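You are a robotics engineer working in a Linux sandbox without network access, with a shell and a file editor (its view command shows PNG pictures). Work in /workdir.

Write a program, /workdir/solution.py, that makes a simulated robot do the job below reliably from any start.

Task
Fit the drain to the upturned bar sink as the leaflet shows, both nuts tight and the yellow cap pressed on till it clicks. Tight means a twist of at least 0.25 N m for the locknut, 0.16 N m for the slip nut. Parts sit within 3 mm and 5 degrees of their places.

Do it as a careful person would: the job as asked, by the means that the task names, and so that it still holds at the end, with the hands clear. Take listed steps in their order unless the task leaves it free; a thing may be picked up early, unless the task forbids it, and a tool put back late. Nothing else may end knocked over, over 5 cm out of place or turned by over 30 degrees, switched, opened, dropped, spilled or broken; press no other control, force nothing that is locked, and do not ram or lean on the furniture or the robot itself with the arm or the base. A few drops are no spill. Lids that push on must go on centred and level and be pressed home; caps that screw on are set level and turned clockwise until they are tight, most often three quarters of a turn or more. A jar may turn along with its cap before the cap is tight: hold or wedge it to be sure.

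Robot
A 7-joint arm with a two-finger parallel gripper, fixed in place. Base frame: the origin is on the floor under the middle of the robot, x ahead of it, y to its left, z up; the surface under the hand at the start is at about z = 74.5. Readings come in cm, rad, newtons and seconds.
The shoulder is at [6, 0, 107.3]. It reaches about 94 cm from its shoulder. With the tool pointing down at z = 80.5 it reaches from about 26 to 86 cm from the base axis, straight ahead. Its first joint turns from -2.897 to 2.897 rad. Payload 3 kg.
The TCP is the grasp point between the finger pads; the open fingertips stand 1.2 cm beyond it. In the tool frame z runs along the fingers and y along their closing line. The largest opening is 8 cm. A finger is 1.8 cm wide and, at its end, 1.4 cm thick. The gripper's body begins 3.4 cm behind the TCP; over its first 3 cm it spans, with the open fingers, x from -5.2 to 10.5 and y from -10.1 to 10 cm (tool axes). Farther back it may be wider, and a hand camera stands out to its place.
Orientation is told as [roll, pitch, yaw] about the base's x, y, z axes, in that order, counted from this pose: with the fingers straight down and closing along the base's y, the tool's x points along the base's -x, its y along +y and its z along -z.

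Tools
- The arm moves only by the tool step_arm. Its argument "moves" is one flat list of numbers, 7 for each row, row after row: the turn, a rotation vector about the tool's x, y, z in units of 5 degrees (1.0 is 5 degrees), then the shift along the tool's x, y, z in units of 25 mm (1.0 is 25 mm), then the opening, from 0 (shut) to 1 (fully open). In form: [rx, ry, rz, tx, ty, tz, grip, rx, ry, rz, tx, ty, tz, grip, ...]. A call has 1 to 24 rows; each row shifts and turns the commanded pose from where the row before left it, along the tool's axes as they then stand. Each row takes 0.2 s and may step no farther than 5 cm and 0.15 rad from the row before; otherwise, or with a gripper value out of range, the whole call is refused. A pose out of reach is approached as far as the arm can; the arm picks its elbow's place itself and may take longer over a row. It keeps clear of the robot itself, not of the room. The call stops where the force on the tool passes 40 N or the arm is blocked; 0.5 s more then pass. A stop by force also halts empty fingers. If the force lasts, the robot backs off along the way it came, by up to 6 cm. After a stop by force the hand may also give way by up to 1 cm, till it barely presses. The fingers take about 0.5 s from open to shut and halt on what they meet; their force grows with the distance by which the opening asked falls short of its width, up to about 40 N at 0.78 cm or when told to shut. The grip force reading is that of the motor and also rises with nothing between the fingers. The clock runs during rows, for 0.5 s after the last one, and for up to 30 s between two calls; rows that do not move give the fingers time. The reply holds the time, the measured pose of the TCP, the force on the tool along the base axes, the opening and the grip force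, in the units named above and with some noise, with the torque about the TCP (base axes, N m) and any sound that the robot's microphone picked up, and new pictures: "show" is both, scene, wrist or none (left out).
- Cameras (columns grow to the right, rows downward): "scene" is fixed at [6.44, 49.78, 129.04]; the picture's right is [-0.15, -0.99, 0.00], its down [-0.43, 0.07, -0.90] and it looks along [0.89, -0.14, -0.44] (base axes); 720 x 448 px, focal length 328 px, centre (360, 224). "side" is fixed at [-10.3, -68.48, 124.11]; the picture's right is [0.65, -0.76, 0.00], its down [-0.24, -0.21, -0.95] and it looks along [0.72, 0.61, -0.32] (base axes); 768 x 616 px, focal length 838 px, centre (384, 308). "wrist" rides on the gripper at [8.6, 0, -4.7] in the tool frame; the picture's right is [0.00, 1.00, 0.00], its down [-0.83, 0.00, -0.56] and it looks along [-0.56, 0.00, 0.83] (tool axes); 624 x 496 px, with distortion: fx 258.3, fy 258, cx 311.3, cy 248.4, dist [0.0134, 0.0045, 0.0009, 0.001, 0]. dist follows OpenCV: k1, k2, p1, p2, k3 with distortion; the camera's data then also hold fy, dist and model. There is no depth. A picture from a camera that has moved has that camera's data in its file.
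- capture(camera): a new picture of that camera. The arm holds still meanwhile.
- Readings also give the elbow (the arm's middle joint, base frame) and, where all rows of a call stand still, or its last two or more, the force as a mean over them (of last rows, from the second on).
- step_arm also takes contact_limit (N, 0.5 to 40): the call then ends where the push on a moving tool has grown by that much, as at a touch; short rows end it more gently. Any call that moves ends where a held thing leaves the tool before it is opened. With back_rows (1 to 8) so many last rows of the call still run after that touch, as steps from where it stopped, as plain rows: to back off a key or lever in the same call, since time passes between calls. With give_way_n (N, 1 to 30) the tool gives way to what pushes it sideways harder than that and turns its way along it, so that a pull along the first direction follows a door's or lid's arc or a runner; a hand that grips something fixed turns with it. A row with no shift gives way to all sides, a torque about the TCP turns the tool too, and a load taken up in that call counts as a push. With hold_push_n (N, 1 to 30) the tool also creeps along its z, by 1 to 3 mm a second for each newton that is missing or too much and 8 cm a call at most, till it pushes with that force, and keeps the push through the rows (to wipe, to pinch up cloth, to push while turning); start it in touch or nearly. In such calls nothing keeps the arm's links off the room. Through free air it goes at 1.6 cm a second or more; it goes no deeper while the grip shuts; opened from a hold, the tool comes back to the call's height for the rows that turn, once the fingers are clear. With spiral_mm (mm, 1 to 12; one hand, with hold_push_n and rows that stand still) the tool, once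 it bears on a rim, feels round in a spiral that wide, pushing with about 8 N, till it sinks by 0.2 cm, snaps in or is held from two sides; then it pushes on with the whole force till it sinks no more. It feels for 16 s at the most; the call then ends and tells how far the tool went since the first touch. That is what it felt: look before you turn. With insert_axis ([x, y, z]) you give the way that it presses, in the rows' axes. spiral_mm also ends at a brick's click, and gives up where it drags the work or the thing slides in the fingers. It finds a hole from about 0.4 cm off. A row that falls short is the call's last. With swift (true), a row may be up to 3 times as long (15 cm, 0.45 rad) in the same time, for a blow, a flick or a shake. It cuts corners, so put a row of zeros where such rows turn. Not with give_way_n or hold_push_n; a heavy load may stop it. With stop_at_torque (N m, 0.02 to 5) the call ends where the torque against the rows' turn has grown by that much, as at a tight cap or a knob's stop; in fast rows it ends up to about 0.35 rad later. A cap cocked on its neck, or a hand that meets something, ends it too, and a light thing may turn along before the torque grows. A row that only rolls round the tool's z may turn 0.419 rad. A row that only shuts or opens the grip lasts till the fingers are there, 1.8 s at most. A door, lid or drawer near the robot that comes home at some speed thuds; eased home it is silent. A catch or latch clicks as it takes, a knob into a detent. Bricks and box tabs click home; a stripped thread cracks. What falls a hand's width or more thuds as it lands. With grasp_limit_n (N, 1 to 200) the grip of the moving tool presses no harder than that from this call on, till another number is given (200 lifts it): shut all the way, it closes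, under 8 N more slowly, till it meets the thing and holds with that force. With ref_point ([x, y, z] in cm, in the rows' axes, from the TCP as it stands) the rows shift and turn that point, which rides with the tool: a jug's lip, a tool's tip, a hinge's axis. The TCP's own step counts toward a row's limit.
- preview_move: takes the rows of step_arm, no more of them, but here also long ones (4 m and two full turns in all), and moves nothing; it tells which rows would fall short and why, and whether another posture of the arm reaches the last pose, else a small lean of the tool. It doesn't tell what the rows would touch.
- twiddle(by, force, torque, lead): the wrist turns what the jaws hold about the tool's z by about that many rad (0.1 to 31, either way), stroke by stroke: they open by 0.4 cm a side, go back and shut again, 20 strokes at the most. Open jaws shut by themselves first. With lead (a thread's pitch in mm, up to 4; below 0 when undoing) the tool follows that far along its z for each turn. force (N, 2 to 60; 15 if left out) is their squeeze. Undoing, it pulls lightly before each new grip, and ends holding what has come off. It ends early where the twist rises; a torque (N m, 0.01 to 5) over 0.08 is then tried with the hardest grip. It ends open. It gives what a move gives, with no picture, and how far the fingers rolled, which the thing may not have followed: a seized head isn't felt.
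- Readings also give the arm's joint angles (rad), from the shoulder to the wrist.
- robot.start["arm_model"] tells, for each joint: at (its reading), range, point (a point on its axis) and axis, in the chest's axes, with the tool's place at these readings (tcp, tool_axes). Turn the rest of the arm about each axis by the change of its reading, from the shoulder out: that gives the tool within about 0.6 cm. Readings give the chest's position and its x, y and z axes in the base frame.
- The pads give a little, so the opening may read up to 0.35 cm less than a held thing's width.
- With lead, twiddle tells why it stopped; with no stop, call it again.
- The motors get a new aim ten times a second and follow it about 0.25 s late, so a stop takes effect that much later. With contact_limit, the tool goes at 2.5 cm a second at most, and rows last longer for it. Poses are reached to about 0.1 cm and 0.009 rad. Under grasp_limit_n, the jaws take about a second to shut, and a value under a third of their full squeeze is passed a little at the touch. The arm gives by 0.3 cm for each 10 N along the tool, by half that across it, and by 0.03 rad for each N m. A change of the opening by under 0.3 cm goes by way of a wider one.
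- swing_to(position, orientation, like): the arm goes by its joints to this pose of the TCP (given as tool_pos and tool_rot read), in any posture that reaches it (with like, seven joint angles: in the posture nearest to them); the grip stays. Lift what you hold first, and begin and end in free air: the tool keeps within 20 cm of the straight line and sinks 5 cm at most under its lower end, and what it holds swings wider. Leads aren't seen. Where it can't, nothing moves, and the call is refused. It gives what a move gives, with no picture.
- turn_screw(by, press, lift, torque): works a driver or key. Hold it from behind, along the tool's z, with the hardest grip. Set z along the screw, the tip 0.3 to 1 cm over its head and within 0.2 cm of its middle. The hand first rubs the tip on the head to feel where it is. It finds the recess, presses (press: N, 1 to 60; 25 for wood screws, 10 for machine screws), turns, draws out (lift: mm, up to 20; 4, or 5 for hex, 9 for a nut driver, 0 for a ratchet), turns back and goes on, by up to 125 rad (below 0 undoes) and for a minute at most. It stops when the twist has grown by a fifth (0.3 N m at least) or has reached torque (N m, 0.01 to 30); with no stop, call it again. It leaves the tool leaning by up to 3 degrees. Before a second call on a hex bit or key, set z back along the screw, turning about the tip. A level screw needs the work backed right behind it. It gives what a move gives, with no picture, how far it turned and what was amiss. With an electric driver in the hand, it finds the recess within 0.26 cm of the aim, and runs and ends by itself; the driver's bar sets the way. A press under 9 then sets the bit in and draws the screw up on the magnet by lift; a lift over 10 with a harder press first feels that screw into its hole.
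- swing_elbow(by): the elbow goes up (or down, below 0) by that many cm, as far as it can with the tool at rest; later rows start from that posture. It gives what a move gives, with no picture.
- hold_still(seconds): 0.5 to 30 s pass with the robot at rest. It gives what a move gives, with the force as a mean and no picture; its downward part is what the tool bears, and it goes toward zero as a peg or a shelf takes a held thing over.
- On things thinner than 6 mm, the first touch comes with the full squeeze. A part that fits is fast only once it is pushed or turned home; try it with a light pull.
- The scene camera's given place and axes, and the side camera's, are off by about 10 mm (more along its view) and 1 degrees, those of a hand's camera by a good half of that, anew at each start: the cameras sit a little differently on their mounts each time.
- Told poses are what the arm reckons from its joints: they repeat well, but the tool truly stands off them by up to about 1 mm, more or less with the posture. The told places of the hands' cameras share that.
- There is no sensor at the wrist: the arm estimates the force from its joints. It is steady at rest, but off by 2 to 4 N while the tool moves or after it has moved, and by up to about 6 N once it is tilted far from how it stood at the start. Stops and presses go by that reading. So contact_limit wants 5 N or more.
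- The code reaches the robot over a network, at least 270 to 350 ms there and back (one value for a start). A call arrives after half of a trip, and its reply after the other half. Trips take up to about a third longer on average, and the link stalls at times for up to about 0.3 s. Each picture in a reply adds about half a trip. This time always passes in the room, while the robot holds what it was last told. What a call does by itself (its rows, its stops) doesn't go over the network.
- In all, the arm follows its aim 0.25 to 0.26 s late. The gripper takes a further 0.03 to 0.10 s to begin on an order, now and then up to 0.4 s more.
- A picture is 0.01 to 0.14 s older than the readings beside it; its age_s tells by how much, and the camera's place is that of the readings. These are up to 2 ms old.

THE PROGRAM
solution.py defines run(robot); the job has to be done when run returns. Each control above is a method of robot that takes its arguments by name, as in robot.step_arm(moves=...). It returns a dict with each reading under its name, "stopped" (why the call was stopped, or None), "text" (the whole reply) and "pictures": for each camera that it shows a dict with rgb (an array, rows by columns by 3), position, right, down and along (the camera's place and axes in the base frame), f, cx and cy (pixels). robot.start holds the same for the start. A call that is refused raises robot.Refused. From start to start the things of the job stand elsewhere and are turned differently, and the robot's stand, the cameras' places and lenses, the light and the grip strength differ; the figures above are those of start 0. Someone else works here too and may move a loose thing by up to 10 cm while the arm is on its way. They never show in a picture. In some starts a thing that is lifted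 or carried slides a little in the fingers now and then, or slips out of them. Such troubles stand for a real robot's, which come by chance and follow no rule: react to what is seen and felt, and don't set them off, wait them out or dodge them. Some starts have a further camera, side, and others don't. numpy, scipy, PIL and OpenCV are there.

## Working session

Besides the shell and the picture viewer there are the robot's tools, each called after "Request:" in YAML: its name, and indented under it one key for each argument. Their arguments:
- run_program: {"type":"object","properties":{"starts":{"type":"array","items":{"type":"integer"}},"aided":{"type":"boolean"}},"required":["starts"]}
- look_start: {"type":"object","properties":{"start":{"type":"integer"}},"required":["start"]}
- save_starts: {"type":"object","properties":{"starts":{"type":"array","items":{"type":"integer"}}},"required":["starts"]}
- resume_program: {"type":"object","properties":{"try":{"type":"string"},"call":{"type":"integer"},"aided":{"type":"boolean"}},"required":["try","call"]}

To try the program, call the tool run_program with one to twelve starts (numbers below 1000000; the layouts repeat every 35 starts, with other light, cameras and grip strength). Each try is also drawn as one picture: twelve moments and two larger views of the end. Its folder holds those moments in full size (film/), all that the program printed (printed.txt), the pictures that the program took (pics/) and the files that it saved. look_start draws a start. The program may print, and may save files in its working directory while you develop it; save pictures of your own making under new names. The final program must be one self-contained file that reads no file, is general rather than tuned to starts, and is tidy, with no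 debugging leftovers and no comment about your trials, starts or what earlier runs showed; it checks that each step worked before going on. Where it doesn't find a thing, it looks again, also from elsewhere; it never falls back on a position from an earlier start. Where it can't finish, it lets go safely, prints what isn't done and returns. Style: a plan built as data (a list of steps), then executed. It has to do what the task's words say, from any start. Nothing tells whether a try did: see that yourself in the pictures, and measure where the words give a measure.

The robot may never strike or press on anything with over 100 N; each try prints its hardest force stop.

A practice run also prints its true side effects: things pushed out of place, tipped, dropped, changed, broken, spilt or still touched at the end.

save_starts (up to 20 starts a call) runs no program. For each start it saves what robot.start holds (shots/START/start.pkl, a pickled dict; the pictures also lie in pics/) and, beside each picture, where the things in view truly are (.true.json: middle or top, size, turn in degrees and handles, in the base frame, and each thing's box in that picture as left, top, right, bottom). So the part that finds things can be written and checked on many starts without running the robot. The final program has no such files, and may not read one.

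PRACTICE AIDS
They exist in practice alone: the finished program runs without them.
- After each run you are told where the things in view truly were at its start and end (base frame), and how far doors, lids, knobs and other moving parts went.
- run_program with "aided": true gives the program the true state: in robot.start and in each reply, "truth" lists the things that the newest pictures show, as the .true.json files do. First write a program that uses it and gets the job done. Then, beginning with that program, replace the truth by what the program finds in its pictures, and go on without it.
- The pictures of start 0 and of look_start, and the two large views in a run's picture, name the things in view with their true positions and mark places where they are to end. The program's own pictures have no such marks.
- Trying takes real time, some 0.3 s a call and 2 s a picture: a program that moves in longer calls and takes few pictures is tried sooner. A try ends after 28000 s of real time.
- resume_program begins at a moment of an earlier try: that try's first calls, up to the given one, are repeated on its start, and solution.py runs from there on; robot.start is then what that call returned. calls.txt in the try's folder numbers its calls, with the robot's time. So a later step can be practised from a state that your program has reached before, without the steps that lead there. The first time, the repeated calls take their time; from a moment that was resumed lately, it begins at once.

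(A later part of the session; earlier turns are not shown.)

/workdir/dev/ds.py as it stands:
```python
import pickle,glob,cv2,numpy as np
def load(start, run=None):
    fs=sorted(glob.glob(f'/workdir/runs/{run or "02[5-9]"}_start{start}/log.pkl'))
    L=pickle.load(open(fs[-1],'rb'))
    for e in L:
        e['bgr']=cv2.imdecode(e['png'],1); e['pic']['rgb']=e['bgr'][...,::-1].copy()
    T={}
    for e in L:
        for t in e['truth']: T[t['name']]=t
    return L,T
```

```bash
cd /workdir; cat src/j_hand.py src/k_job.py
```

```text
# ---------------------------------------------------------------- taking and laying down

WALL = 2.62                              # from the gasket's middle to that of its wall
SLANTS = (0, 12, -12, 24, -24, 36, 48, -36, 60, -48, 72, 84, -60, -72, -84, *range(96, 265, 12))


@dataclass(frozen=True)
class Grasp:
    """A part between the fingers: its pose in the tool's frame has its y along the closing line."""
    tool: Pose
    hold: Pose
    opening: float
    slant: float                         # of the tool against the part's axis, in degrees
    shallow: bool                        # the fingertips stand on what the part lies on


class Hand:
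    """Chooses grasps, takes parts up and lays them down."""

    def __init__(self, eye):
        self.eye, self.pilot, self.arm = eye, eye.pilot, eye.arm

    @property
    def room(self):
        return self.pilot.room

    def grasp_at(self, part, pose, yaw, slant, side):
        """The deepest grasp from this direction, with its cost; or None."""
        pose = pose @ Pose(np.zeros(3), turn(Z * deg(yaw)))
        pinch = Pose(np.array([0, side, part.pinch]), DOWN @ turn(Y * deg(slant)))
        thin = part.height < 0.5
        for spare in (1.0,) if side else (2.2, 1.2):
            opening = min(8.0, part.width + spare)
            fingers = np.vstack([*finger_points(opening), *finger_points(part.width)])
            for depth in np.arange(part.depth, -0.16, -0.08):
                grip = pinch.back(TIP - depth)
                tool = pose @ grip
                if self.room.gap(tool(fingers), part) > (-0.06 if thin else 0.1):
                    break
            else:
                continue
            beside = min(1.0, self.room.gap(tool.back(1.0)(fingers), part))
            above = min(self.room.gap(tool.back(d)(hand_points(opening)), part) for d in (2.5, 5))
            body = min(1.5, above, self.room.gap(tool(HAND), part))
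            if body > 0.5:
                cost = (4 * (part.depth - depth) - beside - body - 0.3 * spare
                        + 0.12 * norm(rotvec(self.arm.pose.R.T @ tool.R)))
                return cost, Grasp(tool, grip.inverse, opening, slant, thin and depth < 0.35)
        return None

    def tilt_left(self, part, slant):
        """How near to upright a part that is held at this slant can be laid on flat ground, in degrees."""
        hold = Pose(Z * part.pinch, DOWN @ turn(Y * deg(slant))).back(TIP - min(part.depth, 0.8)).inverse
        for tilt in sorted(range(-180, 180, 12), key=abs):
            tool = Pose(np.zeros(3), turn(Y * deg(tilt)) @ hold.R.T)
            if tool.axis[2] < -0.1 and tool(HAND)[:, 2].min() > tool(hold(part.hull))[:, 2].min() + 0.6:
                return tilt
        return 180

    def choose(self, part, pose, slants=SLANTS):
        """The best grasp that the arm reaches, straight if it can be; or None."""
        sides = (-WALL, WALL) if part is GASKET else (0,)
        for slant in sorted(slants, key=lambda slant: abs(self.tilt_left(part, slant))):
            options = [self.grasp_at(part, pose, yaw, slant, side)
                       for yaw in range(0, 360, 60 if part.flats else 15) for side in sides
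                       if (pose.R @ turn(Z * deg(yaw)) @ DOWN @ turn(Y * deg(slant)))[2, 2] < -0.3]
            for _, grasp in sorted(filter(None, options), key=lambda option: option[0]):
                if all(self.pilot.posture(grasp.tool.back(d)) is not None for d in (-0.5, 5)):
                    return grasp
        return None

    def take(self, part, grasp):
        """Go to the part, see that it is still there, grip it and lift it a little."""
        arm = self.arm
        self.pilot.travel(grasp.tool.back(5))
        arm.grip(grasp.opening, rest=1)
        seen = fit([self.eye.shoot()], part, grasp.tool @ grasp.hold,
                   (0.2, 0.2, 0.04, 0.015, 0.015, 0.03), (8, 5, 3, 2, 2))
        if seen.quality < 0.4:
            raise Setback(f"the {part.name} is no longer where it was seen")
        goal = grasp.tool.shifted(seen.pose(part.middle) - (grasp.tool @ grasp.hold)(part.middle))
        hold = goal.inverse @ seen.pose
        arm.settle(goal.back(TIP + 0.4 - hold(part.hull)[:, 2].min()))
        self.descend(goal, grasp.shallow)
        hold = arm.pose.inverse @ seen.pose
        if part is GASKET and grasp.shallow:
            arm.nudge(0.05 * goal.axis)
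            arm.grip(0.4, rest=3)
        else:
            arm.grip(0, part.force, rest=5)
        if not part.width - 0.35 < arm.width < part.width + 0.8:
            arm.grip(grasp.opening)
            raise Setback(f"the fingers missed the {part.name}")
        arm.held, arm.hold = part, Pose(hold.p * [1, 0, 1] + grasp.hold.p * Y, hold.R)
        del self.room.parts[part]

    def descend(self, goal, to_touch):
        """Creep down along the tool, to the goal or to the ground just under it."""
        for _ in range(3):
            touched = self.arm.feel(goal.back(-0.25 if to_touch else 0))
            left = (goal.p - self.arm.pose.p) @ goal.axis
            if not touched or left < 0.2:
                return
        raise Setback("the fingers met something on their way down")

    def lift(self, height=4.0):
        self.arm.go(self.arm.pose.shifted(Z * 0.8), step=0.4)
        self.arm.go(self.arm.pose.shifted(Z * (height - 0.8)), step=1.6)

    def measure(self, view):
        """See how the part now sits in the fingers."""
        arm, part = self.arm, self.arm.held
        guess, spread = view.tool @ arm.hold, (0.2, 0.04, 0.12, 0.01, 0.03, 0.01)
        if part is GASKET:
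            spread = (0.3, 0.15, 0.2, 0.1, 0.1, 0.01)
        found = fit([view], part, guess, spread, (8, 5, 3, 2, 2))
        if found.quality < 0.7:
            rough = home_in([view], part, guess, (0.4, 0.05, 0.4, spread[3], 0.15, 0), (10, 7, 5, 3, 2, 1))
            found = best_of([found, fit([view], part, rough, spread)])
        if found.quality < 0.35 or arm.width < part.width - 0.35:
            raise Setback(f"the {part.name} is not in the fingers as it should be")
        arm.hold = view.tool.inverse @ found.pose

    def holding_at(self, foot, tilt=0, margin=0.5):
        """Tool poses in reach that have the held part there, the least turn of the wrist first."""
        poses = [Pose(foot, turn(Z * deg(yaw)) @ turn(Y * deg(tilt))) @ self.arm.hold.inverse for yaw in range(0, 360, 15)]
        for tool in sorted(poses, key=lambda tool: norm(rotvec(self.arm.pose.R.T @ tool.R))):
            if self.room.gap(tool(HAND)) > margin and all(self.pilot.posture(tool.shifted(Z * up)) is not None for up in (0, 5)):
                yield tool

    def free_spots(self, part):
        """Level places near the jig with room round them, the nearest and easiest first."""
        spots = self.room.jig(grid(np.arange(-20, 11, 2.0), np.arange(-28, 29, 2.0), [0]))
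        spots[:, 2] = self.room.ground(spots[:, :2])
        rim = self.room.ground(spots[:, None, :2] + circle(part.radius + 1.5, 0, 0.7)[0][:, :2])
        spots = spots[(rim == spots[:, 2:]).all(1) & (spots[:, 2] < PEG)]
        crowding = np.maximum(8 - self.room.gaps(spots + Z * 8), 0)
        for other, pose in self.room.parts.items():
            crowding += np.maximum(11 - np.linalg.norm(spots - pose(other.middle), axis=1), 0)
        reach = np.linalg.norm((spots - self.arm.chain.shoulder)[:, :2], axis=1)
        cost = (np.linalg.norm(spots - self.arm.pose.p, axis=1) + 8 * crowding
                + 3 * np.maximum(reach - 68, 0) + 3 * np.maximum(42 - reach, 0))
        return spots[np.argsort(cost)]

    def lay_down(self):
        """Lay the held part on a free spot, as upright as the hand allows."""
        arm, part = self.arm, self.arm.held
        slant = math.degrees(math.atan2(arm.hold.axis[0], -arm.hold.axis[2]))
        first = self.tilt_left(part, slant)
        for tilt in (first, first + math.copysign(12, slant), first + math.copysign(24, slant)):
            lowest = (part.hull @ turn(Y * deg(tilt)).T)[:, 2].min()
            for spot in self.free_spots(part)[:12]:
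                for tool in self.holding_at(spot - Z * lowest, tilt):
                    self.pilot.travel(tool.shifted(Z * 4))
                    self.measure(self.eye.shoot())
                    points = np.vstack([arm.hold(part.hull), *finger_points(arm.width)])
                    drop = arm.pose(points)[:, 2].min() - spot[2]
                    goal = arm.pose.shifted(-Z * drop)
                    arm.go(goal.shifted(Z * 0.6), step=1.5)
                    arm.feel(goal.shifted(-Z * 0.15))
                    return self.let_go()
        raise Failure(f"there is no place to lay the {part.name} down")

    def lean_gasket(self):
        """Shift the barely held gasket onto a step, where it leans and can be taken deeply."""
        arm, room = self.arm, self.room
        middle = (arm.pose @ arm.hold).p
        steps = [(u + 3.9 * math.cos(a), v + 3.9 * math.sin(a), PEG + 0.15)
                 for u, v in PEGS[:1] for a in np.radians(np.arange(30, 211, 5))]
        steps += [(u, v, BOARD) for u in (-14.9, 14.9) for v in range(-28, 29, 2) if abs(v) > 17]
        steps += [(u, v, BOARD) for u in range(-10, 11, 2) for v in (-32.4, 32.4)]
        places = room.jig(np.array(steps))
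        sideways = np.abs((places - middle) @ arm.pose.R[:, 1])
        cost = np.linalg.norm(places - middle, axis=1) + sideways / 4 - 3 * np.minimum(room.gaps(places + 5 * Z), 4)
        goal = arm.pose.shifted(places[cost.argmin()] - middle)
        arm.go(arm.pose.shifted(Z * 0.4), step=0.2)
        if norm(goal.p - arm.pose.p) < 4.5:
            arm.go(goal.at_height(arm.pose.p[2]), step=1.0)
            arm.go(goal.shifted(-Z * 0.25), step=0.25)
        else:
            self.lift(2.0)
            self.pilot.travel(goal.shifted(Z * 2.0))
            arm.feel(goal)
        self.let_go()

    def let_go(self, back=5.0):
        """Open the fingers, and draw them away."""
        arm, part = self.arm, self.arm.held
        self.room.parts[part] = arm.pose @ arm.hold
        arm.grip(1.6 if part is GASKET else min(8.0, arm.width + 1.8), rest=3)
        arm.held = None
        arm.go(arm.pose.back(1.5), step=0.75)
        arm.go(arm.pose.back(back - 1.5), step=2.5)
        arm.grip(8.0, rest=0)


# ---------------------------------------------------------------- the job

class Job:
    """The steps of the leaflet.  Each checks its result, and raises Setback if it is amiss."""

    def __init__(self, robot):
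        self.arm = Arm(robot)
        self.pilot = Pilot(self.arm)
        self.eye = Eye(self.pilot)
        self.scout = Scout(self.eye)
        self.hand = Hand(self.eye)
        self.clicks_before_cap = 0

    @property
    def room(self):
        return self.pilot.room

    def find_sink(self):
        self.scout.find_sink()

    def find_parts(self):
        self.scout.find_parts()

    def bring_near(self, part):
        """Lay a part where it can still be taken straight when the tailpiece stands on the drain."""
        pose, stack = self.room.parts.get(part), self.room.stack
        self.room.stack = SEATS[CAP].entry
        handy = pose and self.hand.choose(part, pose if pose.axis[2] > 0 else upended(part, pose), slants=(0,))
        self.room.stack = stack
        if not handy:
            self.take(part, self.scout.locate(part))
            self.hand.lift()
            self.hand.lay_down()

    def take(self, part, pose):
        grasp = self.hand.choose(part, pose)
        if not grasp:
            raise Setback(f"the {part.name} lies where the hand cannot take it")
        self.hand.take(part, grasp)
        return grasp

    def is_seated(self, part, pose):
        seat = SEATS[part]
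        return (norm((pose(part.middle) - self.scout.sink.p)[:2]) < seat.off
                and pose.p[2] < seat.rest + seat.play and angle(pose.axis, Z) < seat.tilt)

    def put_on(self, part):
        """Fetch the part, straighten it out on the way if need be, and set it on the drain."""
        self.scout.fitted.pop(part, None)
        for _ in range(6):
            pose = self.scout.locate(part)
            if self.is_seated(part, pose):
                return self.note_fitted(part, pose)
            grasp = self.take(part, pose)
            if part is GASKET and grasp.shallow and pose.p[2] < SINK - 1:
                self.hand.lean_gasket()
                continue
            self.hand.lift(4.0 + (self.room.stack - pose.p[2] if self.room.on_axis(pose.p) else 0))
            self.hand.measure(self.eye.shoot())
            if grasp.slant:
                self.hand.lay_down()
            else:
                self.set_on(part)
        raise Setback(f"the {part.name} does not come to sit in its place")

    def note_fitted(self, part, pose):
        del self.room.parts[part]
        self.scout.fitted[part] = self.scout.sink.inverse @ pose
        self.room.stack = max(self.room.stack, pose.p[2] + part.height)

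    def aim(self, view, part):
        """The point on the drain's axis, or on top of the part there, that the held part goes onto."""
        view.blank((view.tool @ self.arm.hold)(part.hull))
        sink, under = self.scout.sink_in(view), SEATS[part].on
        if not under:
            return sink(Z * (DRAIN - SINK))
        guess = sink @ self.scout.fitted[under]
        found = fit([view], under, guess, (0.1, 0.1, 0.03, 0.02, 0.02, 0.01), (6, 4, 3, 2, 2))
        if found.quality < 0.3:
            raise Undone(under)
        return found.pose(Z * under.height)

    def set_on(self, part):
        """Line the held part up over the drain, lower it till it sits and let it go."""
        arm, seat = self.arm, SEATS[part]
        self.clicks_before_cap = arm.clicks
        hover = next(self.hand.holding_at(self.scout.sink.at_height(seat.entry + 3).p), None)
        if not hover:
            raise Setback("the hand cannot get over the drain")
        self.pilot.travel(hover)
        for _ in range(4):
            view = self.eye.shoot()
            self.hand.measure(view)
            target, held = self.aim(view, part), view.tool @ arm.hold
            nominal = seat.entry if seat.on else DRAIN
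            level = Pose(np.r_[target[:2], nominal], align(held.axis, Z) @ held.R) @ arm.hold.inverse
            if norm(level.p + 3 * Z - view.tool.p) > 0.6 or angle(held.axis, Z) > deg(4):
                arm.settle(level.shifted(3 * Z))
                continue
            arm.settle(level.shifted(Z * 0.7))
            for _ in range(3):
                arm.feel(level.shifted(Z * (seat.let_go - seat.entry - (0 if part is SLIP_NUT else 0.4))))
                if (arm.pose @ arm.hold).p[2] < seat.let_go + seat.play:
                    self.hand.let_go(back=max(5.0, seat.entry + 4 - arm.pose.p[2]))
                    self.room.parts[part] = Pose(np.r_[target[:2], seat.rest], (level @ arm.hold).R)
                    return
            arm.go(level.shifted(3 * Z), step=1.0)
        raise Setback(f"the {part.name} does not go on")

    def over_drain(self, height, attitudes):
        """Bring the open hand over the drain, in the first of the attitudes that it can take there."""
        for attitude in sorted(attitudes, key=lambda attitude: norm(rotvec(self.arm.pose.R.T @ attitude))):
            tool = Pose(self.scout.sink.at_height(height).p, attitude)
            if all(self.pilot.posture(tool.shifted(Z * up)) is not None for up in (0, 5)):
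                self.pilot.travel(tool.at_height(self.room.stack + 4))
                return Pose(self.scout.sink_in(self.eye.shoot()).at_height(height).p, attitude)
        raise Setback("the hand cannot get over the drain")

    def look_again(self, part):
        """The pose of a part that was put on."""
        guess = self.scout.sink @ self.scout.fitted.pop(part)
        pose = self.scout.inspect(part, guess)
        if not pose or not self.is_seated(part, pose):
            raise Undone(part)
        self.note_fitted(part, pose)
        return pose

    def push_down(self, part):
        """Push a ring that hangs on the thread down to its seat, with the tips of the open fingers."""
        pose = self.scout.sink @ self.scout.fitted[part]
        for _ in range(4):
            if pose.p[2] < SEATS[part].rest + 0.2 and angle(pose.axis, Z) < deg(4):
                return
            high = math.atan2(pose.axis[1], pose.axis[0])
            tool = self.over_drain(SEATS[part].rest + part.height + TIP,
                                   [turn(Z * (high + deg(a))) @ DOWN for a in (90, -90)])
            self.arm.grip(5.05)
            self.arm.settle(tool.at_height(DRAIN + TIP))
            for _ in range(2):
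                self.arm.feel(tool.back(-0.1))
            self.arm.go(self.arm.pose.shifted(Z * 0.5))
            self.arm.grip(8.0)
            self.arm.go(tool.at_height(DRAIN + 4))
            pose = self.look_again(part)
        raise Setback(f"the {part.name} does not go down")

    def tighten_locknut(self):
        """Turn it down by its flats until it resists, and see that it is down."""
        arm, pose = self.arm, self.scout.sink @ self.scout.fitted[LOCKNUT]
        home = SEATS[FRICTION_RING].rest + FRICTION_RING.height
        level = align(pose.axis, Z) @ pose.R
        tool = self.over_drain(pose.p[2] + 1.45, [level @ turn(Z * deg(a)) @ DOWN for a in range(0, 360, 60)])
        arm.settle(tool.at_height(DRAIN + TIP))
        self.hand.descend(tool, to_touch=False)
        for _ in range(9):
            reply = arm.read(arm.robot.twiddle(by=math.tau, force=15, torque=0.55, lead=2.0))
            arm.opening = min(8.0, arm.width)
            if "rose to the torque" in reply["text"]:
                break
            arm.go(Pose(tool.at_height(max(arm.pose.p[2], home + 1.45)).p, align(arm.pose.axis, -Z) @ arm.pose.R))
        arm.grip(8.0)
        arm.go(arm.pose.at_height(DRAIN + 4), step=2.0)
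        pose = self.look_again(LOCKNUT)
        if "rose to the torque" not in reply["text"] or pose.p[2] > home + 0.25:
            raise Setback("the locknut is not down and tight")

    def beside_slip_nut(self, heading):
        """The pose in which the fingers hold the slip nut from the side, pointing that way."""
        middle = self.scout.sink.at_height(SEATS[SLIP_NUT].rest + 0.55).p
        return Pose(middle, turn(Z * (heading + math.pi)) @ DOWN @ turn(Y * deg(65))).back(0.35)

    def stroke(self):
        """The longest clockwise arc of headings in which the hand can go round the slip nut."""
        ahead = self.arm.chain.bearing(self.scout.sink.p)
        for first, last in ((100, 25), (-25, -100), (85, 25), (-25, -85), (60, 10), (25, -25)):
            poses = [self.beside_slip_nut(ahead + deg(a)) for a in np.linspace(first, last, 13)]
            if all(self.pilot.posture(pose) is not None and self.room.gap(pose(HAND)) > 0.6
                   for pose in [poses[0].back(7), *poses[::3]]):
                return poses
        raise Setback("the hand cannot get beside the slip nut")

    def twist(self):
        """The mean of some readings of the torque about the vertical."""
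        return np.mean([self.arm.read(self.arm.robot.hold_still(seconds=0.5))["wrist_torque"][2] for _ in range(3)])

    def tighten_slip_nut(self):
        """Turn it from the side, stroke by stroke, until the pads slip on it with enough torque."""
        arm, poses, firm = self.arm, self.stroke(), 0
        self.pilot.travel(poses[0].back(7))
        arm.grip(6.6)
        if arm.follow(arm.pose.towards(poses[0], 0.5), contact_limit=9):
            raise Setback("the fingers met something beside the slip nut")
        for _ in range(36):
            arm.settle(poses[0], within=0.08)
            arm.grip(0, 20, rest=3)
            if abs(arm.width - SLIP_NUT.width) > 0.35:
                break
            arm.follow([pose.shifted(-Z * 0.04 * k / 12) for k, pose in enumerate(poses)][1:])
            held = self.twist() if arm.reply["wrist_torque"][2] > 0.15 else 0
            arm.grip(6.6, rest=1)
            firm = firm + 1 if held > 0.35 and held - self.twist() > 0.25 else 0
            arm.follow(poses[::-1][1:])
            if firm == 2:
                break
        arm.grip(6.6)
        arm.go(arm.pose.back(7), step=2.0)
        arm.grip(8.0, rest=0)
        pose = self.look_again(SLIP_NUT)
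        if firm < 2 or pose.p[2] > SEATS[SLIP_NUT].rest - 0.4:
            raise Setback("the slip nut is not down and tight")

    def press_cap(self):
        """Press on its middle with the shut fingertips until it clicks."""
        arm, top = self.arm, (self.scout.sink @ self.scout.fitted[CAP])(Z * CAP.height)
        if arm.clicks == self.clicks_before_cap:
            tool = self.over_drain(top[2] + TIP, [turn(Z * deg(a)) @ DOWN for a in range(0, 360, 30)])
            tool = Pose(top + Z * TIP, tool.R)
            arm.grip(0, 10)
            arm.settle(tool.back(0.7))
            arm.feel(tool.back(-0.3))
            for _ in range(12):
                if arm.clicks > self.clicks_before_cap or arm.reply["ft_force"][2] > 30:
                    break
                arm.nudge(-Z * 0.1, rest=1)
            arm.go(tool.back(4), step=2.0)
            arm.grip(8.0)
            self.look_again(CAP)
        if arm.clicks == self.clicks_before_cap:
            raise Setback("the cap did not click")

    def stand_clear(self):
        bearing = self.arm.chain.bearing(self.arm.pose.p)
        heading = turn(Z * bearing)
        self.pilot.travel(Pose(self.arm.chain.shoulder + heading @ [42, 0, 8], heading @ DOWN))

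    def recover(self):
        """After a setback: draw the hand out, and lay down what it still holds."""
        arm = self.arm
        if not self.room:
            return
        if arm.held and arm.width < arm.held.width - 0.35:
            lost = arm.pose @ arm.hold
            spot = lost.p[:2]
            rest = SEATS[arm.held].rest if self.room.on_axis(lost.p) else self.room.ground(spot)
            self.room.parts[arm.held] = Pose(np.r_[spot, rest], align(lost.axis, Z) @ lost.R)
            arm.held = None
        for _ in range(5):
            if self.room.gap(arm.pose(self.pilot.body())) > 2.0:
                break
            arm.go(arm.pose.shifted(Z * 2) if arm.held else arm.pose.back(2), step=1.0)
        if arm.held:
            self.hand.lay_down()
        arm.grip(8.0, rest=0)


PLAN = [
    ("find the sink", Job.find_sink),
    ("find the parts", Job.find_parts),
    ("have the slip nut within reach", Job.bring_near, SLIP_NUT),
    ("have the cap within reach", Job.bring_near, CAP),
    ("put the rubber gasket on", Job.put_on, GASKET),
    ("have the gasket lie flat", Job.push_down, GASKET),
    ("put the friction ring on", Job.put_on, FRICTION_RING),
    ("have the friction ring lie flat", Job.push_down, FRICTION_RING),
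    ("put the locknut on", Job.put_on, LOCKNUT),
    ("tighten the locknut", Job.tighten_locknut),
    ("put the flanged washer on", Job.put_on, WASHER),
    ("stand the tailpiece on", Job.put_on, TAILPIECE),
    ("put the slip nut on", Job.put_on, SLIP_NUT),
    ("tighten the slip nut", Job.tighten_slip_nut),
    ("put the cap on", Job.put_on, CAP),
    ("press the cap till it clicks", Job.press_cap),
    ("take the hand clear", Job.stand_clear),
]
TRIES = 8                                # for each step


def run(robot):
    job, step, setbacks = Job(robot), 0, [0] * len(PLAN)
    troubled = False
    try:
        while step < len(PLAN):
            title, action, *arguments = PLAN[step]
            try:
                if troubled:
                    job.recover()
                troubled = False
                action(job, *arguments)
                print("Done:", title)
                step += 1
            except (Setback, robot.Refused) as setback:
                print(f"Setback ({title}): {setback}")
                troubled = True
                setbacks[step] += 1
                if setbacks[step] >= TRIES:
                    raise Failure(str(setback))
                if isinstance(setback, Undone):
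                    step = [entry[1:] for entry in PLAN].index((Job.put_on, setback.part))
    except Failure as failure:
        print("Giving up:", failure)
        for ending in (job.recover, job.stand_clear):
            try:
                ending()
            except (Setback, Failure, robot.Refused) as setback:
                print("While letting go:", setback)
        print("Not done:", "; ".join(entry[0] for entry in PLAN[step:]))
```

```bash
cd /workdir; cat dev/harness.py; cat dev/build; ls dev; ls runs | tail -8
```

```text
# ================= DEV HARNESS =================
import os, pickle, time, sys, traceback, builtins
OUT = open('out.txt', 'w', buffering=1)
DEV = dict(truth={}, calls=0, t=0, views=[], job=None, tag='')
def say(*a): builtins.print(f"[{DEV['calls']}]", *a, file=OUT)
def print(*a):
    say('##', *a)
    if not str(a[0]).startswith('Done'): builtins.print(*a)
def tru(part): return DEV['truth'].get(part.name.replace('yellow', 'test') if part.name != 'sink' else 'bar sink')
def r2(v): return np.round(np.asarray(v, float), 2).tolist()
def versus(part, pose):
    t = tru(part); s = f"{r2(pose(part.middle))} tilt {math.degrees(angle(pose.axis, Z)):.1f}"
    return s + (f" ERR {r2(pose(part.middle) - t['centre'])} truetilt {t['tilt']}" if t else '')
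class Spy:
    def __init__(s, robot): s._r = robot; s.start = robot.start; s.Refused = robot.Refused
    def __getattr__(s, name):
        def call(**k):
            r = getattr(s._r, name)(**k); DEV['calls'] += 1
            for t in r.get('truth') or []: DEV['truth'][t['name']] = t
            if name != 'capture':
                DEV['t'] = r['time']
                extra = [l[:110] for l in r['text'].split('\n') if l and not l.startswith(('time', 'tool_', 'ft_force', 'wrist_t', 'width', 'grasp_f', 'joint an', 'elbow', 'chest', 'joints allow', 'stops so far', 'mean force'))]
                extra = ['TOUCH' if 'changed by as much' in l else l for l in extra]
                if extra or 'grasp_limit_n' in k or name == 'hold_still':
                    say('  .', name[:5], r['tool_pos'], 'F', r['ft_force'], 'Tz', r['wrist_torque'][2], 'w', r['width'], *extra)
            return r
        return call
def wrap(cls, name, after=None, before=None):
    f = getattr(cls, name) if cls else globals()[name]
    def g(*a, **k):
        if before: before(*a, **k)
        r = f(*a, **k)
        if after: after(r, *a, **k)
        return r
    if cls: setattr(cls, name, g)
    else: globals()[name] = g
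def keep(v, eye):
    job = DEV['job']; tag = '/'.join(f.name for f in traceback.extract_stack()[-7:-2] if f.name not in ('g', 'look_at', 'shoot'))
    pic = {k: x for k, x in v.picture.items() if k != 'rgb'}; pp = lambda p: p and (p.p, p.R)
    DEV['views'].append(dict(tag=tag, call=DEV['calls'], pic=pic, tool=pp(v.tool), width=eye.arm.width, png=cv2.imencode('.png', v.rgb[..., ::-1])[1], truth=list(DEV['truth'].values()), trim=eye.trim.copy(),
        held=eye.arm.held and eye.arm.held.name, hold=pp(eye.arm.hold), sink=pp(job.scout.sink), jig=job.room and pp(job.room.jig), stack=job.room and job.room.stack,
        parts=job.room and {p.name: pp(x) for p, x in job.room.parts.items()}, fitted={p.name: pp(x) for p, x in job.scout.fitted.items()}))
wrap(Eye, 'shoot', keep)
wrap(Job, '__init__', lambda r, job, robot: DEV.update(job=job))
wrap(None, 'calibrate', lambda r, v, trim, g: say('calib', len(v), 'q %.2f' % r.quality, r2(r.pose.p), tru(BARE_SINK) and tru(BARE_SINK)['centre'], r2(trim)))
wrap(None, 'fit', lambda r, v, p, *a, **k: DEV.update(fit=r))
wrap(None, 'fit_widely', lambda r, v, p, *a, **k: DEV.update(wide=r))
wrap(None, 'candidates', lambda r, v, room, p, s: say('cands', p.name, *[f"| {f.quality:.2f}/{f.evidence:.0f} {versus(p, f.pose)}" for f in r[:2]]))
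wrap(Scout, 'inspect', lambda r, s, p, g: say('inspect', p.name, 'q %.2f' % DEV['wide'].quality, versus(p, r) if r else 'NONE ' + versus(p, DEV['wide'].pose)))
wrap(Scout, 'sink_in', lambda r, s, v: say('sink q %.2f' % DEV['fit'].quality, r2(r.p), tru(BARE_SINK) and tru(BARE_SINK)['centre'][:2]))
wrap(Hand, 'take', before=lambda h, p, g: say('take', p.name, r2(g.tool.p), 'slant', g.slant, 'shallow', g.shallow, 'open', round(g.opening, 1), 'tooltilt %.0f' % math.degrees(angle(g.tool.axis, -Z))))
wrap(Hand, 'descend', before=lambda h, g, to_touch: say('recheck q %.2f' % DEV['fit'].quality, r2(g.p)))
wrap(Hand, 'measure', lambda r, h, v: say('hold q %.2f' % DEV['fit'].quality, r2(h.arm.hold.p), r2(h.arm.hold.axis), versus(h.arm.held, v.tool @ h.arm.hold)))
wrap(Job, 'aim', lambda r, j, v, p: say('aim q %.2f' % DEV['fit'].quality, r2(r)))
wrap(Hand, 'let_go', before=lambda h, **k: say('let go', h.arm.held.name, 'foot', r2((h.arm.pose @ h.arm.hold).p)))
_run = run
def run(robot):
    t0 = time.process_time()
    try: _run(Spy(robot))
    except Exception: say('CRASH', traceback.format_exc()); builtins.print('CRASH')
    say('END sim %.0f s, cpu %.0f s, pics %d' % (DEV['t'], time.process_time() - t0, len(DEV['views'])))
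    pickle.dump(DEV['views'], open('log.pkl', 'wb'))
#!/bin/bash
# dev/build [final|extra files]: concatenate src into solution.py, with the harness unless "final"
cd /workdir; if [ "$1" = final ]; then cat src/*.py > solution.py; else cat src/*.py dev/harness.py "$@" > solution.py; fi; python3 -m py_compile solution.py && wc -l solution.py; rm -rf __pycache__
base.py
build
ds.py
e1.py
e2.py
e3.py
e4.py
e5.py
e6.py
e7.py
e8.py
e9.py
ev1.py
harness.py
lay.py
mont.py
o
survey.py
vis.py
028_start28
028_start29
028_start30
028_start31
028_start32
028_start33
029_start0
029_start3
```

```bash
cd /workdir; cat dev/vis.py dev/lay.py dev/mont.py; cut -c1-190 runs/029_start3/out.txt | grep -v "^\[[0-9]*\]   \. step" | head -120
```

```text
import sys,os; sys.path.insert(0,'/workdir/dev')
import glob
for f in sorted(glob.glob('/workdir/src/[a-z]_*.py')): exec(compile(open(f).read(),f,'exec'))
from ds import load; from mont import mont
STARTS=[0,1,2,3,4,5,6,8,9,12,13,14,16,18,20,22,26,28,29,30,31,32,33]
def views(L,tag,trim,room=None): return [View(e['pic'],Pose(*e['tool']),e['width'],trim,room) for e in L if e['tag']==tag]
def jig_of(T):
    t=T['rubber gasket']; R=turn(Z*deg(t['yaw']+90)); c=(np.array(t['centre'])-R@[-7.5,19,0]+np.array(T['friction ring']['centre'])-R@[2,19,0])/2
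    if 'bar sink' in T: c=(c+T['bar sink']['centre'])/2
    return Pose(np.array([c[0],c[1],0]),R)
def rect(v,frame,z,half,res):
    g=grid(np.arange(-half,half,res),np.arange(-half,half,res)); n=int(round(len(g)**.5))
    return sample(v.rgb,v.project(frame(np.c_[g,np.full(len(g),z)])).reshape(n,n,2))[...,::-1].copy()
def overlay(v,items,half=None,scale=4,centre=None):
    if half is None: x0=y0=0; im=v.rgb[...,::-1]
    else:
        c=v.project(items[0][1].p if centre is None else centre).astype(int); x0,y0=c-half
        im=cv2.getRectSubPix(np.ascontiguousarray(v.rgb[...,::-1]),(2*half+1,2*half+1),(float(c[0]),float(c[1])))
    im=cv2.resize(im,None,fx=scale,fy=scale,interpolation=cv2.INTER_CUBIC)
    for shape,pose in items:
        _,px,_,seen=drawn(v,shape,pose.p[None],pose.R[None],0.3)
        for p in px[seen]: cv2.circle(im,tuple(((p-[x0,y0]+.5)*scale-.5).round().astype(int).tolist()),1,(0,255,0),-1)
    return im
def moved(pose,x,h=0):
    return pose.turned(x[3:6],pose(Z*h)).shifted(x[:3])
def calib0(L,T,shape):
    trim=np.zeros(6); V=views(L,'calib',trim); S=jig_of(T).at_height(SINK)
    def scene(x):
        trim[:]=x[4:]; return [(shape,Pose(S.p+x[:3],turn(Z*x[3])@S.R))]
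    x,q=refine(V,scene,[.5,.5,.5,.05,.5,.5,.5,.01,.01,.01],(16,12,9,7,5,4,3,3,2,2,2))
    return V,trim,scene(x)[0][1],x,q
def edge_stats(V,shape,pose,acc):
    "per-edge least squares sums for (dr,dz)"
    for name,sub in [(('rim',i),Shape(rims=(r,),solids=shape.solids)) for i,r in enumerate(shape.rims)]+[(('wall',i),Shape(rims=((1e-3,99),),walls=(r,),solids=shape.solids)) for i,r in enumerate(shape.walls)]+[(('line',i),Shape(lines=(r,),solids=shape.solids)) for i,r in enumerate(shape.lines)]:
        for v in V:
            P,px,n,seen=drawn(v,sub,pose.p[None],pose.R[None],0.2); seen&=P[...,2]<50; P,px,n=P[seen],px[seen],n[seen]
            if not len(P): continue
            o,c=nearest_edges(v,px,n,3)
            if name[0]=='line': rad=np.tile(np.cross(unit(np.subtract(*sub.lines[0][::-1])),Z),(len(P),1))
            else: rad=P*[1,1,0]/np.hypot(P[:,0],P[:,1])[:,None]
            J=np.c_[((v.project(pose(P+1e-3*rad))-px)*n).sum(1),((v.project(pose(P+1e-3*Z))-px)*n).sum(1)]/1e-3
            acc.setdefault(name,[]).append(np.c_[J,o,c])
def edge_report(shape,acc):
    for name,rows in acc.items():
        A=np.vstack(rows); J,o,c=A[:,:2],A[:,2],A[:,3]; s=np.zeros(2)
        for i in range(8): W=J.T*(c/(1+((o-J@s)/.5)**2)); s=np.linalg.solve(W@J+np.eye(2)*len(o)*.3,W@o)
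        print(name,np.round(getattr(shape,name[0]+'s')[name[1]],2).tolist(),'n',len(o),'dr,dz',s.round(3),'found %.2f'%np.mean(c*(abs(o-J@s)<1)))
import pickle
def calib(s,L,T):
    f=f'/tmp/cal{s}.pkl'
    if not os.path.exists(f):
        V,trim,S,x,q=calib0(L,T,MARKINGS+BARE_DRAIN); pickle.dump((trim,S.p,S.R),open(f,'wb'))
    trim,p,R=pickle.load(open(f,'rb')); return trim,Pose(p,R)
def tune(make,d,names,cases,its=4,sp=(.3,.3,.1,.01,.01,.1),prior=300):
    d=np.array(d,float); sp=np.array(sp); d0=d.copy()
    for it in range(its):
        sh=make(d); E=[]; H=np.zeros((len(d),len(d))); g=np.zeros(len(d))
        for V,P0 in cases:
            scene=lambda x:[(sh,moved(P0,x))]
            x,q=refine(V,scene,sp,(6,4,3,2,2,2)); E.append(np.r_[x,q.mean()]); pose=scene(x)[0][1]; Js=[];O=[];C=[]
            for v in V:
                P,px,n,seen=drawn(v,sh,pose.p[None],pose.R[None],0.2)
                if not seen.any(): continue
                o,c=nearest_edges(v,px[seen],n[seen],2); J=[]
                for e in np.eye(len(d))*1e-4:
                    px2=drawn(v,make(d+e),pose.p[None],pose.R[None],0.2)[1]
                    J.append(((px2-px)*n).sum(-1)[seen]/1e-4 if px2.shape==px.shape else np.zeros(seen.sum()))
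                for e in np.eye(len(x))*1e-4: J.append(((v.project(scene(x+e)[0][1](P))-px)*n).sum(-1)[seen]/1e-4)
                Js.append(np.array(J).T);O.append(o);C.append(c)
            J,o,c=np.vstack(Js),np.concatenate(O),np.concatenate(C); w=.3*c/(1+(o/.7)**2); A=(J.T*w)@J; b=(J.T*w)@o; k=len(d)
            A[k:,k:]+=np.diag(sp**-2.); b[k:]-=x/sp**2
            B=np.linalg.solve(A[k:,k:],A[k:,:k]); H+=A[:k,:k]-A[:k,k:]@B; g+=b[:k]-B.T@b[k:]
        d=d+1.3*np.linalg.solve(H+np.eye(len(d))*prior,g-prior*(d-d0)); E=np.array(E)
    print(dict(zip(names.split(','),d.round(3).tolist()))); print('  mean',E.mean(0).round(3),'\n  std',E.std(0).round(3))
    return make(d),E

import time
NAMES={p:p.name.replace('yellow','test') for p in PARTS}
import json,glob,pickle,numpy as np
def layout(i):
    T={}
    for f in sorted(glob.glob(f'/workdir/shots/{i}/pics/*.true.json')):
        d=json.load(open(f))
        d=d if isinstance(d,list) else d.get('things',d)
        for t in d: T[t['name']]=t
    return T
if __name__=='__main__':
    for i in range(35):
        T=layout(i); s=pickle.load(open(f'/workdir/shots/{i}/start.pkl','rb'))
        print(i,'tcp',s['tool_pos'],np.round(s['tool_rot'],2),list(s['pictures']))
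        print('   ',' | '.join(f"{k.split()[0][:5]} {t['centre'][0]:.0f},{t['centre'][1]:.0f},{t['centre'][2]:.1f} t{t['tilt']:.0f}" for k,t in T.items() if 'centre' in t))
import sys, cv2, numpy as np
def mont(ims, cols, out='/tmp/m.png', labels=None):
    h = max(i.shape[0] for i in ims); w = max(i.shape[1] for i in ims)
    rows = (len(ims) + cols - 1) // cols
    M = np.zeros((rows * h, cols * w, 3), np.uint8)
    for k, i in enumerate(ims):
        i = i.copy()
        if i.ndim == 2: i = cv2.cvtColor(i, cv2.COLOR_GRAY2BGR)
        if labels: cv2.putText(i, str(labels[k]), (3, 13), 0, 0.45, (0, 0, 0), 3); cv2.putText(i, str(labels[k]), (3, 13), 0, 0.45, (0, 255, 255), 1)
        M[k // cols * h:k // cols * h + i.shape[0], k % cols * w:k % cols * w + i.shape[1]] = i
    cv2.imwrite(out, M)
if __name__ == '__main__':
    cols = int(sys.argv[1]); sc = float(sys.argv[2]); fs = sys.argv[3:]
    mont([cv2.resize(cv2.imread(f), None, fx=sc, fy=sc, interpolation=cv2.INTER_AREA if sc < 1 else cv2.INTER_CUBIC) for f in fs], cols, labels=[f.split('/')[-1] for f in fs])
[18] calib 8 q 0.88 [52.35, 49.5, 86.03] [52.3, 49.5, 82.9] [-0.83, -0.1, 0.01, -0.0, 0.0, -0.0]
[18] ## Done: find the sink
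[30] cands friction ring | 0.86/208 [40.34, 64.32, 76.51] tilt 0.3 ERR [0.04, 0.02, -0.09] truetilt 0
[30] cands flanged washer | 0.72/160 [64.12, 36.32, 76.24] tilt 1.4 ERR [0.02, 0.02, -0.06] truetilt 0 | 0.51/36 [64.51, 36.3, 76.15] tilt 40.7 ERR [0.41, -0.0, -0.15] truetilt 0
[30] cands yellow cap | 0.93/153 [69.18, 27.92, 76.53] tilt 0.5 ERR [0.08, 0.02, 0.03] truetilt 0 | 0.43/16 [51.93, 49.42, 87.33] tilt 3.7 ERR [-17.17, 21.52, 10.83] truetilt 0
[30] cands rubber gasket | 0.85/249 [33.63, 57.59, 76.49] tilt 0.4 ERR [0.03, -0.01, -0.11] truetilt 0 | 0.42/13 [61.65, 73.87, 74.34] tilt 6.1 ERR [28.05, 16.27, -2.26] truetilt 0
[30] cands slip nut | 0.90/170 [81.5, 40.95, 76.16] tilt 22.0 ERR [0.1, 0.05, -0.04] truetilt 22
[30] cands locknut | 0.72/235 [28.96, 70.17, 76.06] tilt 21.8 ERR [0.06, -0.03, -0.14] truetilt 21 | 0.46/5 [38.57, 93.24, 75.57] tilt 19.2 ERR [9.67, 23.04, -0.63] truetilt 21
[30] cands tailpiece | 0.66/126 [59.27, 19.57, 78.69] tilt 0.3 ERR [0.07, -0.03, -0.01] truetilt 0 | 0.64/18 [42.97, 96.69, 78.36] tilt 13.1 ERR [-16.23, 77.09, -0.34] truetilt 0
[30] ## Done: find the parts
[34] inspect slip nut q 0.79 [81.49, 40.97, 76.21] tilt 22.1 ERR [0.09, 0.07, 0.01] truetilt 22
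[34] take slip nut [81.12, 40.84, 77.05] slant 48 shallow False open 7.0 tooltilt 27
[40] recheck q 0.73 [81.1, 40.87, 77.06]
[46] hold q 0.57 [-0.76, -0.03, 1.57] [0.75, 0.0, -0.66] [51.07, 25.53, 79.44] tilt 0.8 ERR [0.07, 0.03, -0.06] truetilt 1
[48] let go slip nut foot [50.92, 25.52, 75.13]
[52] ## Done: have the slip nut within reach
[52] ## Done: have the cap within reach
[56] inspect rubber gasket q 0.77 [33.58, 57.62, 76.58] tilt 0.7 ERR [-0.02, 0.02, -0.02] truetilt 0
[56] take rubber gasket [33.57, 60.24, 77.81] slant 0 shallow True open 1.6 tooltilt 1
[64] recheck q 0.68 [33.66, 60.27, 77.82]
[70] let go rubber gasket foot [29.68, 57.63, 76.45]
[78] inspect rubber gasket q 0.82 [29.87, 57.6, 76.32] tilt 11.0 ERR [0.07, 0.0, -0.08] truetilt 11
[78] take rubber gasket [30.42, 60.14, 77.07] slant 0 shallow False open 1.6 tooltilt 11
[83] recheck q 0.72 [30.42, 60.13, 77.08]
[88] hold q 0.75 [-0.1, 2.56, 0.85] [0.01, 0.01, -1.0] [29.85, 57.58, 80.31] tilt 11.1 ERR [-0.05, -0.02, -0.09] truetilt 11
[90] hold q 0.74 [-0.11, 2.56, 0.86] [0.01, 0.01, -1.0] [52.49, 49.37, 93.17] tilt 0.6 ERR [-0.01, -0.03, -0.13] truetilt 1
[90] sink q 0.87 [52.34, 49.5, 86.02] [52.3, 49.5]
[90] aim q 0.87 [52.34, 49.5, 90.05]
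[94] let go rubber gasket foot [52.36, 49.53, 90.47]
[102] sink q 0.90 [52.35, 49.45, 86.06] [52.3, 49.5]
[102] inspect rubber gasket q 0.70 [52.42, 49.47, 87.58] tilt 19.9 ERR [0.02, -0.03, -0.12] truetilt 20
[102] ## Done: put the rubber gasket on
[104] sink q 0.93 [52.37, 49.51, 86.02] [52.3, 49.5]
[118] sink q 0.84 [52.32, 49.55, 86.01] [52.3, 49.5]
[118] inspect rubber gasket q 0.53 [52.26, 49.45, 86.48] tilt 4.6 ERR [0.06, 0.05, -0.12] truetilt 0
[120] sink q 0.92 [52.33, 49.51, 86.03] [52.3, 49.5]
[134] sink q 0.89 [52.34, 49.44, 86.05] [52.3, 49.5]
[134] inspect rubber gasket q 0.59 [52.25, 49.47, 86.55] tilt 0.1 ERR [0.05, 0.07, -0.05] truetilt 0
[134] ## Done: have the gasket lie flat
[138] inspect friction ring q 0.91 [40.32, 64.35, 76.51] tilt 0.6 ERR [0.02, -0.05, -0.09] truetilt 0
[138] take friction ring [40.32, 64.36, 77.21] slant 0 shallow False open 8.0 tooltilt 1
[144] recheck q 0.93 [40.3, 64.31, 77.21]
[149] hold q 0.66 [0.08, -0.03, 0.82] [0.02, -0.0, -1.0] [40.28, 64.34, 80.52] tilt 1.5 ERR [-0.02, 0.04, -0.08] truetilt 0
[151] hold q 0.65 [0.04, -0.03, 0.85] [0.03, -0.01, -1.0] [52.36, 49.42, 93.13] tilt 0.3 ERR [-0.04, 0.02, -0.07] truetilt 1
[151] sink q 0.93 [52.32, 49.49, 86.05] [52.3, 49.5]
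[151] aim q 0.93 [52.32, 49.49, 90.08]
[157] let go friction ring foot [52.34, 49.41, 87.13]
[166] sink q 0.82 [52.41, 49.59, 86.06] [52.3, 49.5]
[166] inspect friction ring q 0.67 [52.44, 49.52, 86.83] tilt 0.2 ERR [0.04, 0.02, -0.07] truetilt 0
[166] ## Done: put the friction ring on
[166] ## Done: have the friction ring lie flat
[170] inspect locknut q 0.79 [28.92, 70.2, 76.06] tilt 21.4 ERR [0.02, -0.0, -0.14] truetilt 21
[170] take locknut [28.7, 70.42, 76.86] slant 0 shallow False open 7.9 tooltilt 21
[174] recheck q 0.67 [28.72, 70.41, 76.86]
[179] hold q 0.69 [-0.15, -0.03, 1.27] [0.01, -0.0, -1.0] [28.97, 70.23, 80.09] tilt 21.4 ERR [-0.03, 0.03, -0.11] truetilt 21
[181] hold q 0.87 [-0.14, -0.04, 1.26] [0.0, -0.0, -1.0] [52.5, 49.52, 93.43] tilt 0.1 ERR [-0.0, 0.02, -0.07] truetilt 0
[181] sink q 0.95 [52.35, 49.49, 86.04] [52.3, 49.5]
[181] aim q 0.95 [52.35, 49.48, 90.07]
[187] let go locknut foot [52.36, 49.5, 87.93]
[195] sink q 0.93 [52.39, 49.44, 86.07] [52.4, 49.4]
[195] inspect locknut q 0.83 [52.42, 49.42, 88.32] tilt 0.6 ERR [0.02, 0.02, -0.08] truetilt 0
[195] ## Done: put the locknut on
[197] sink q 0.92 [52.4, 49.41, 86.05] [52.4, 49.4]
[202] recheck q 0.92 [52.4, 49.41, 89.27]
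[204]   . twidd [52.26, 49.46, 89.03] F [0.5, -0.9, 1.3] Tz -0.07 w 7.17 fingers rolled: 6.283 strokes: 3
[206]   . twidd [52.23, 49.44, 88.8] F [2.0, 0.2, 1.1] Tz -0.07 w 7.17 fingers rolled: 6.283 strokes: 3
[208]   . twidd [52.35, 49.49, 88.57] F [0.6, -0.3, 1.5] Tz -0.07 w 7.17 fingers rolled: 6.283 strokes: 3
[210]   . twidd [52.41, 49.44, 88.35] F [1.3, -1.0, 1.6] Tz -0.08 w 7.17 fingers rolled: 6.283 strokes: 3
[212]   . twidd [52.4, 49.4, 88.45] F [-0.3, 0.8, 0.4] Tz -0.1 w 7.21 fingers rolled: 0.017 strokes: 2 stopped: the twist at the wrist rose to the torque asked for
[218] sink q 0.94 [52.34, 49.51, 86.05] [52.3, 49.5]
[218] inspect locknut q 0.68 [52.36, 49.5, 87.42] tilt 0.6 ERR [0.06, -0.0, -0.08] truetilt 0
[218] ## Done: tighten the locknut
[223] inspect flanged washer q 0.85 [64.11, 36.34, 76.27] tilt 0.0 ERR [0.01, 0.04, -0.03] truetilt 0
[223] take flanged washer [64.11, 36.34, 77.19] slant 0 shallow False open 4.9 tooltilt 0
[229] recheck q 0.81 [64.13, 36.35, 77.19]
[234] hold q 0.60 [-0.23, -0.02, 1.49] [-0.01, 0.0, -1.0] [64.08, 36.38, 80.19] tilt 1.0 ERR [-0.02, 0.08, -0.11] truetilt 1
[236] hold q 0.55 [-0.28, -0.03, 1.53] [-0.01, 0.0, -1.0] [52.52, 49.48, 93.69] tilt 0.3 ERR [0.02, 0.08, -0.11] truetilt 1
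[236] sink q 0.92 [52.36, 49.51, 86.06] [52.3, 49.5]
[236] aim q 0.92 [52.35, 49.51, 90.09]
[242] let go flanged washer foot [52.34, 49.57, 89.83]
[250] sink q 0.76 [52.37, 49.53, 86.04] [52.3, 49.5]
[250] inspect flanged washer q 0.72 [52.46, 49.44, 90.52] tilt 2.3 ERR [-0.04, 0.04, -0.08] truetilt 3
[250] ## Done: put the flanged washer on
[254] inspect tailpiece q 0.70 [59.24, 19.62, 78.74] tilt 0.0 ERR [0.04, 0.02, 0.04] truetilt 0
[254] take tailpiece [59.24, 19.62, 81.29] slant 0 shallow False open 5.3 tooltilt 0
[262] recheck q 0.86 [59.23, 19.61, 81.29]
[267] hold q 0.82 [-0.09, 0.0, 6.88] [0.01, -0.0, -1.0] [59.21, 19.54, 82.7] tilt 0.3 ERR [0.01, 0.04, 0.0] truetilt 0
[269] hold q 0.71 [-0.08, 0.0, 6.89] [0.0, -0.0, -1.0] [52.48, 49.45, 98.29] tilt 0.3 ERR [-0.02, 0.05, -0.01] truetilt 0
[269] sink q 0.90 [52.36, 49.52, 86.05] [52.3, 49.5]
[269] aim q 0.60 [52.47, 49.46, 91.09]
[272] let go tailpiece foot [52.42, 49.49, 90.33]
[280] sink q 0.89 [52.39, 49.52, 86.07] [52.3, 49.5]
[280] inspect tailpiece q 0.72 [52.38, 49.58, 94.45] tilt 2.8 ERR [0.08, -0.02, -0.05] truetilt 3
[280] ## Done: stand the tailpiece on
[284] inspect slip nut q 0.79 [51.01, 25.49, 75.38] tilt 0.0 ERR [0.01, -0.01, -0.02] truetilt 0
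[284] take slip nut [51.01, 25.49, 76.08] slant 0 shallow False open 7.0 tooltilt 0
[288] recheck q 0.91 [51.02, 25.46, 76.07]
[293] hold q 0.84 [-0.04, -0.03, 1.6] [-0.01, -0.0, -1.0] [51.06, 25.37, 79.43] tilt 0.3 ERR [0.06, -0.13, 0.03] truetilt 0
[295] hold q 0.83 [-0.04, -0.03, 1.59] [-0.01, -0.0, -1.0] [52.49, 49.46, 102.55] tilt 0.2 ERR [-0.01, -0.04, -0.05] truetilt 0
[295] sink q 0.90 [52.38, 49.52, 86.04] [52.3, 49.5]
[295] aim q 0.71 [52.24, 49.79, 98.69]
[297] let go slip nut foot [52.27, 49.83, 94.11]
[305] sink q 0.71 [52.33, 49.51, 86.08] [52.3, 49.5]
[305] inspect slip nut q 0.85 [52.31, 49.49, 90.54] tilt 0.7 ERR [0.01, -0.01, -0.06] truetilt 0
[305] ## Done: put the slip nut on
[305] ## Setback (tighten the slip nut): the hand cannot get beside the slip nut
[306] ## Setback (tighten the slip nut): the hand cannot get beside the slip nut
[307] ## Setback (tighten the slip nut): the hand cannot get beside the slip nut
[308] ## Setback (tighten the slip nut): the hand cannot get beside the slip nut
[309] ## Setback (tighten the slip nut): the hand cannot get beside the slip nut
[310] ## Setback (tighten the slip nut): the hand cannot get beside the slip nut
[311] ## Setback (tighten the slip nut): the hand cannot get beside the slip nut
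[312] ## Setback (tighten the slip nut): the hand cannot get beside the slip nut
[312] ## Giving up: the hand cannot get beside the slip nut
[314] ## Not done: tighten the slip nut; put the cap on; press the cap till it clicks; take the hand clear
[314] END sim 707 s, cpu 87 s, pics 73
```

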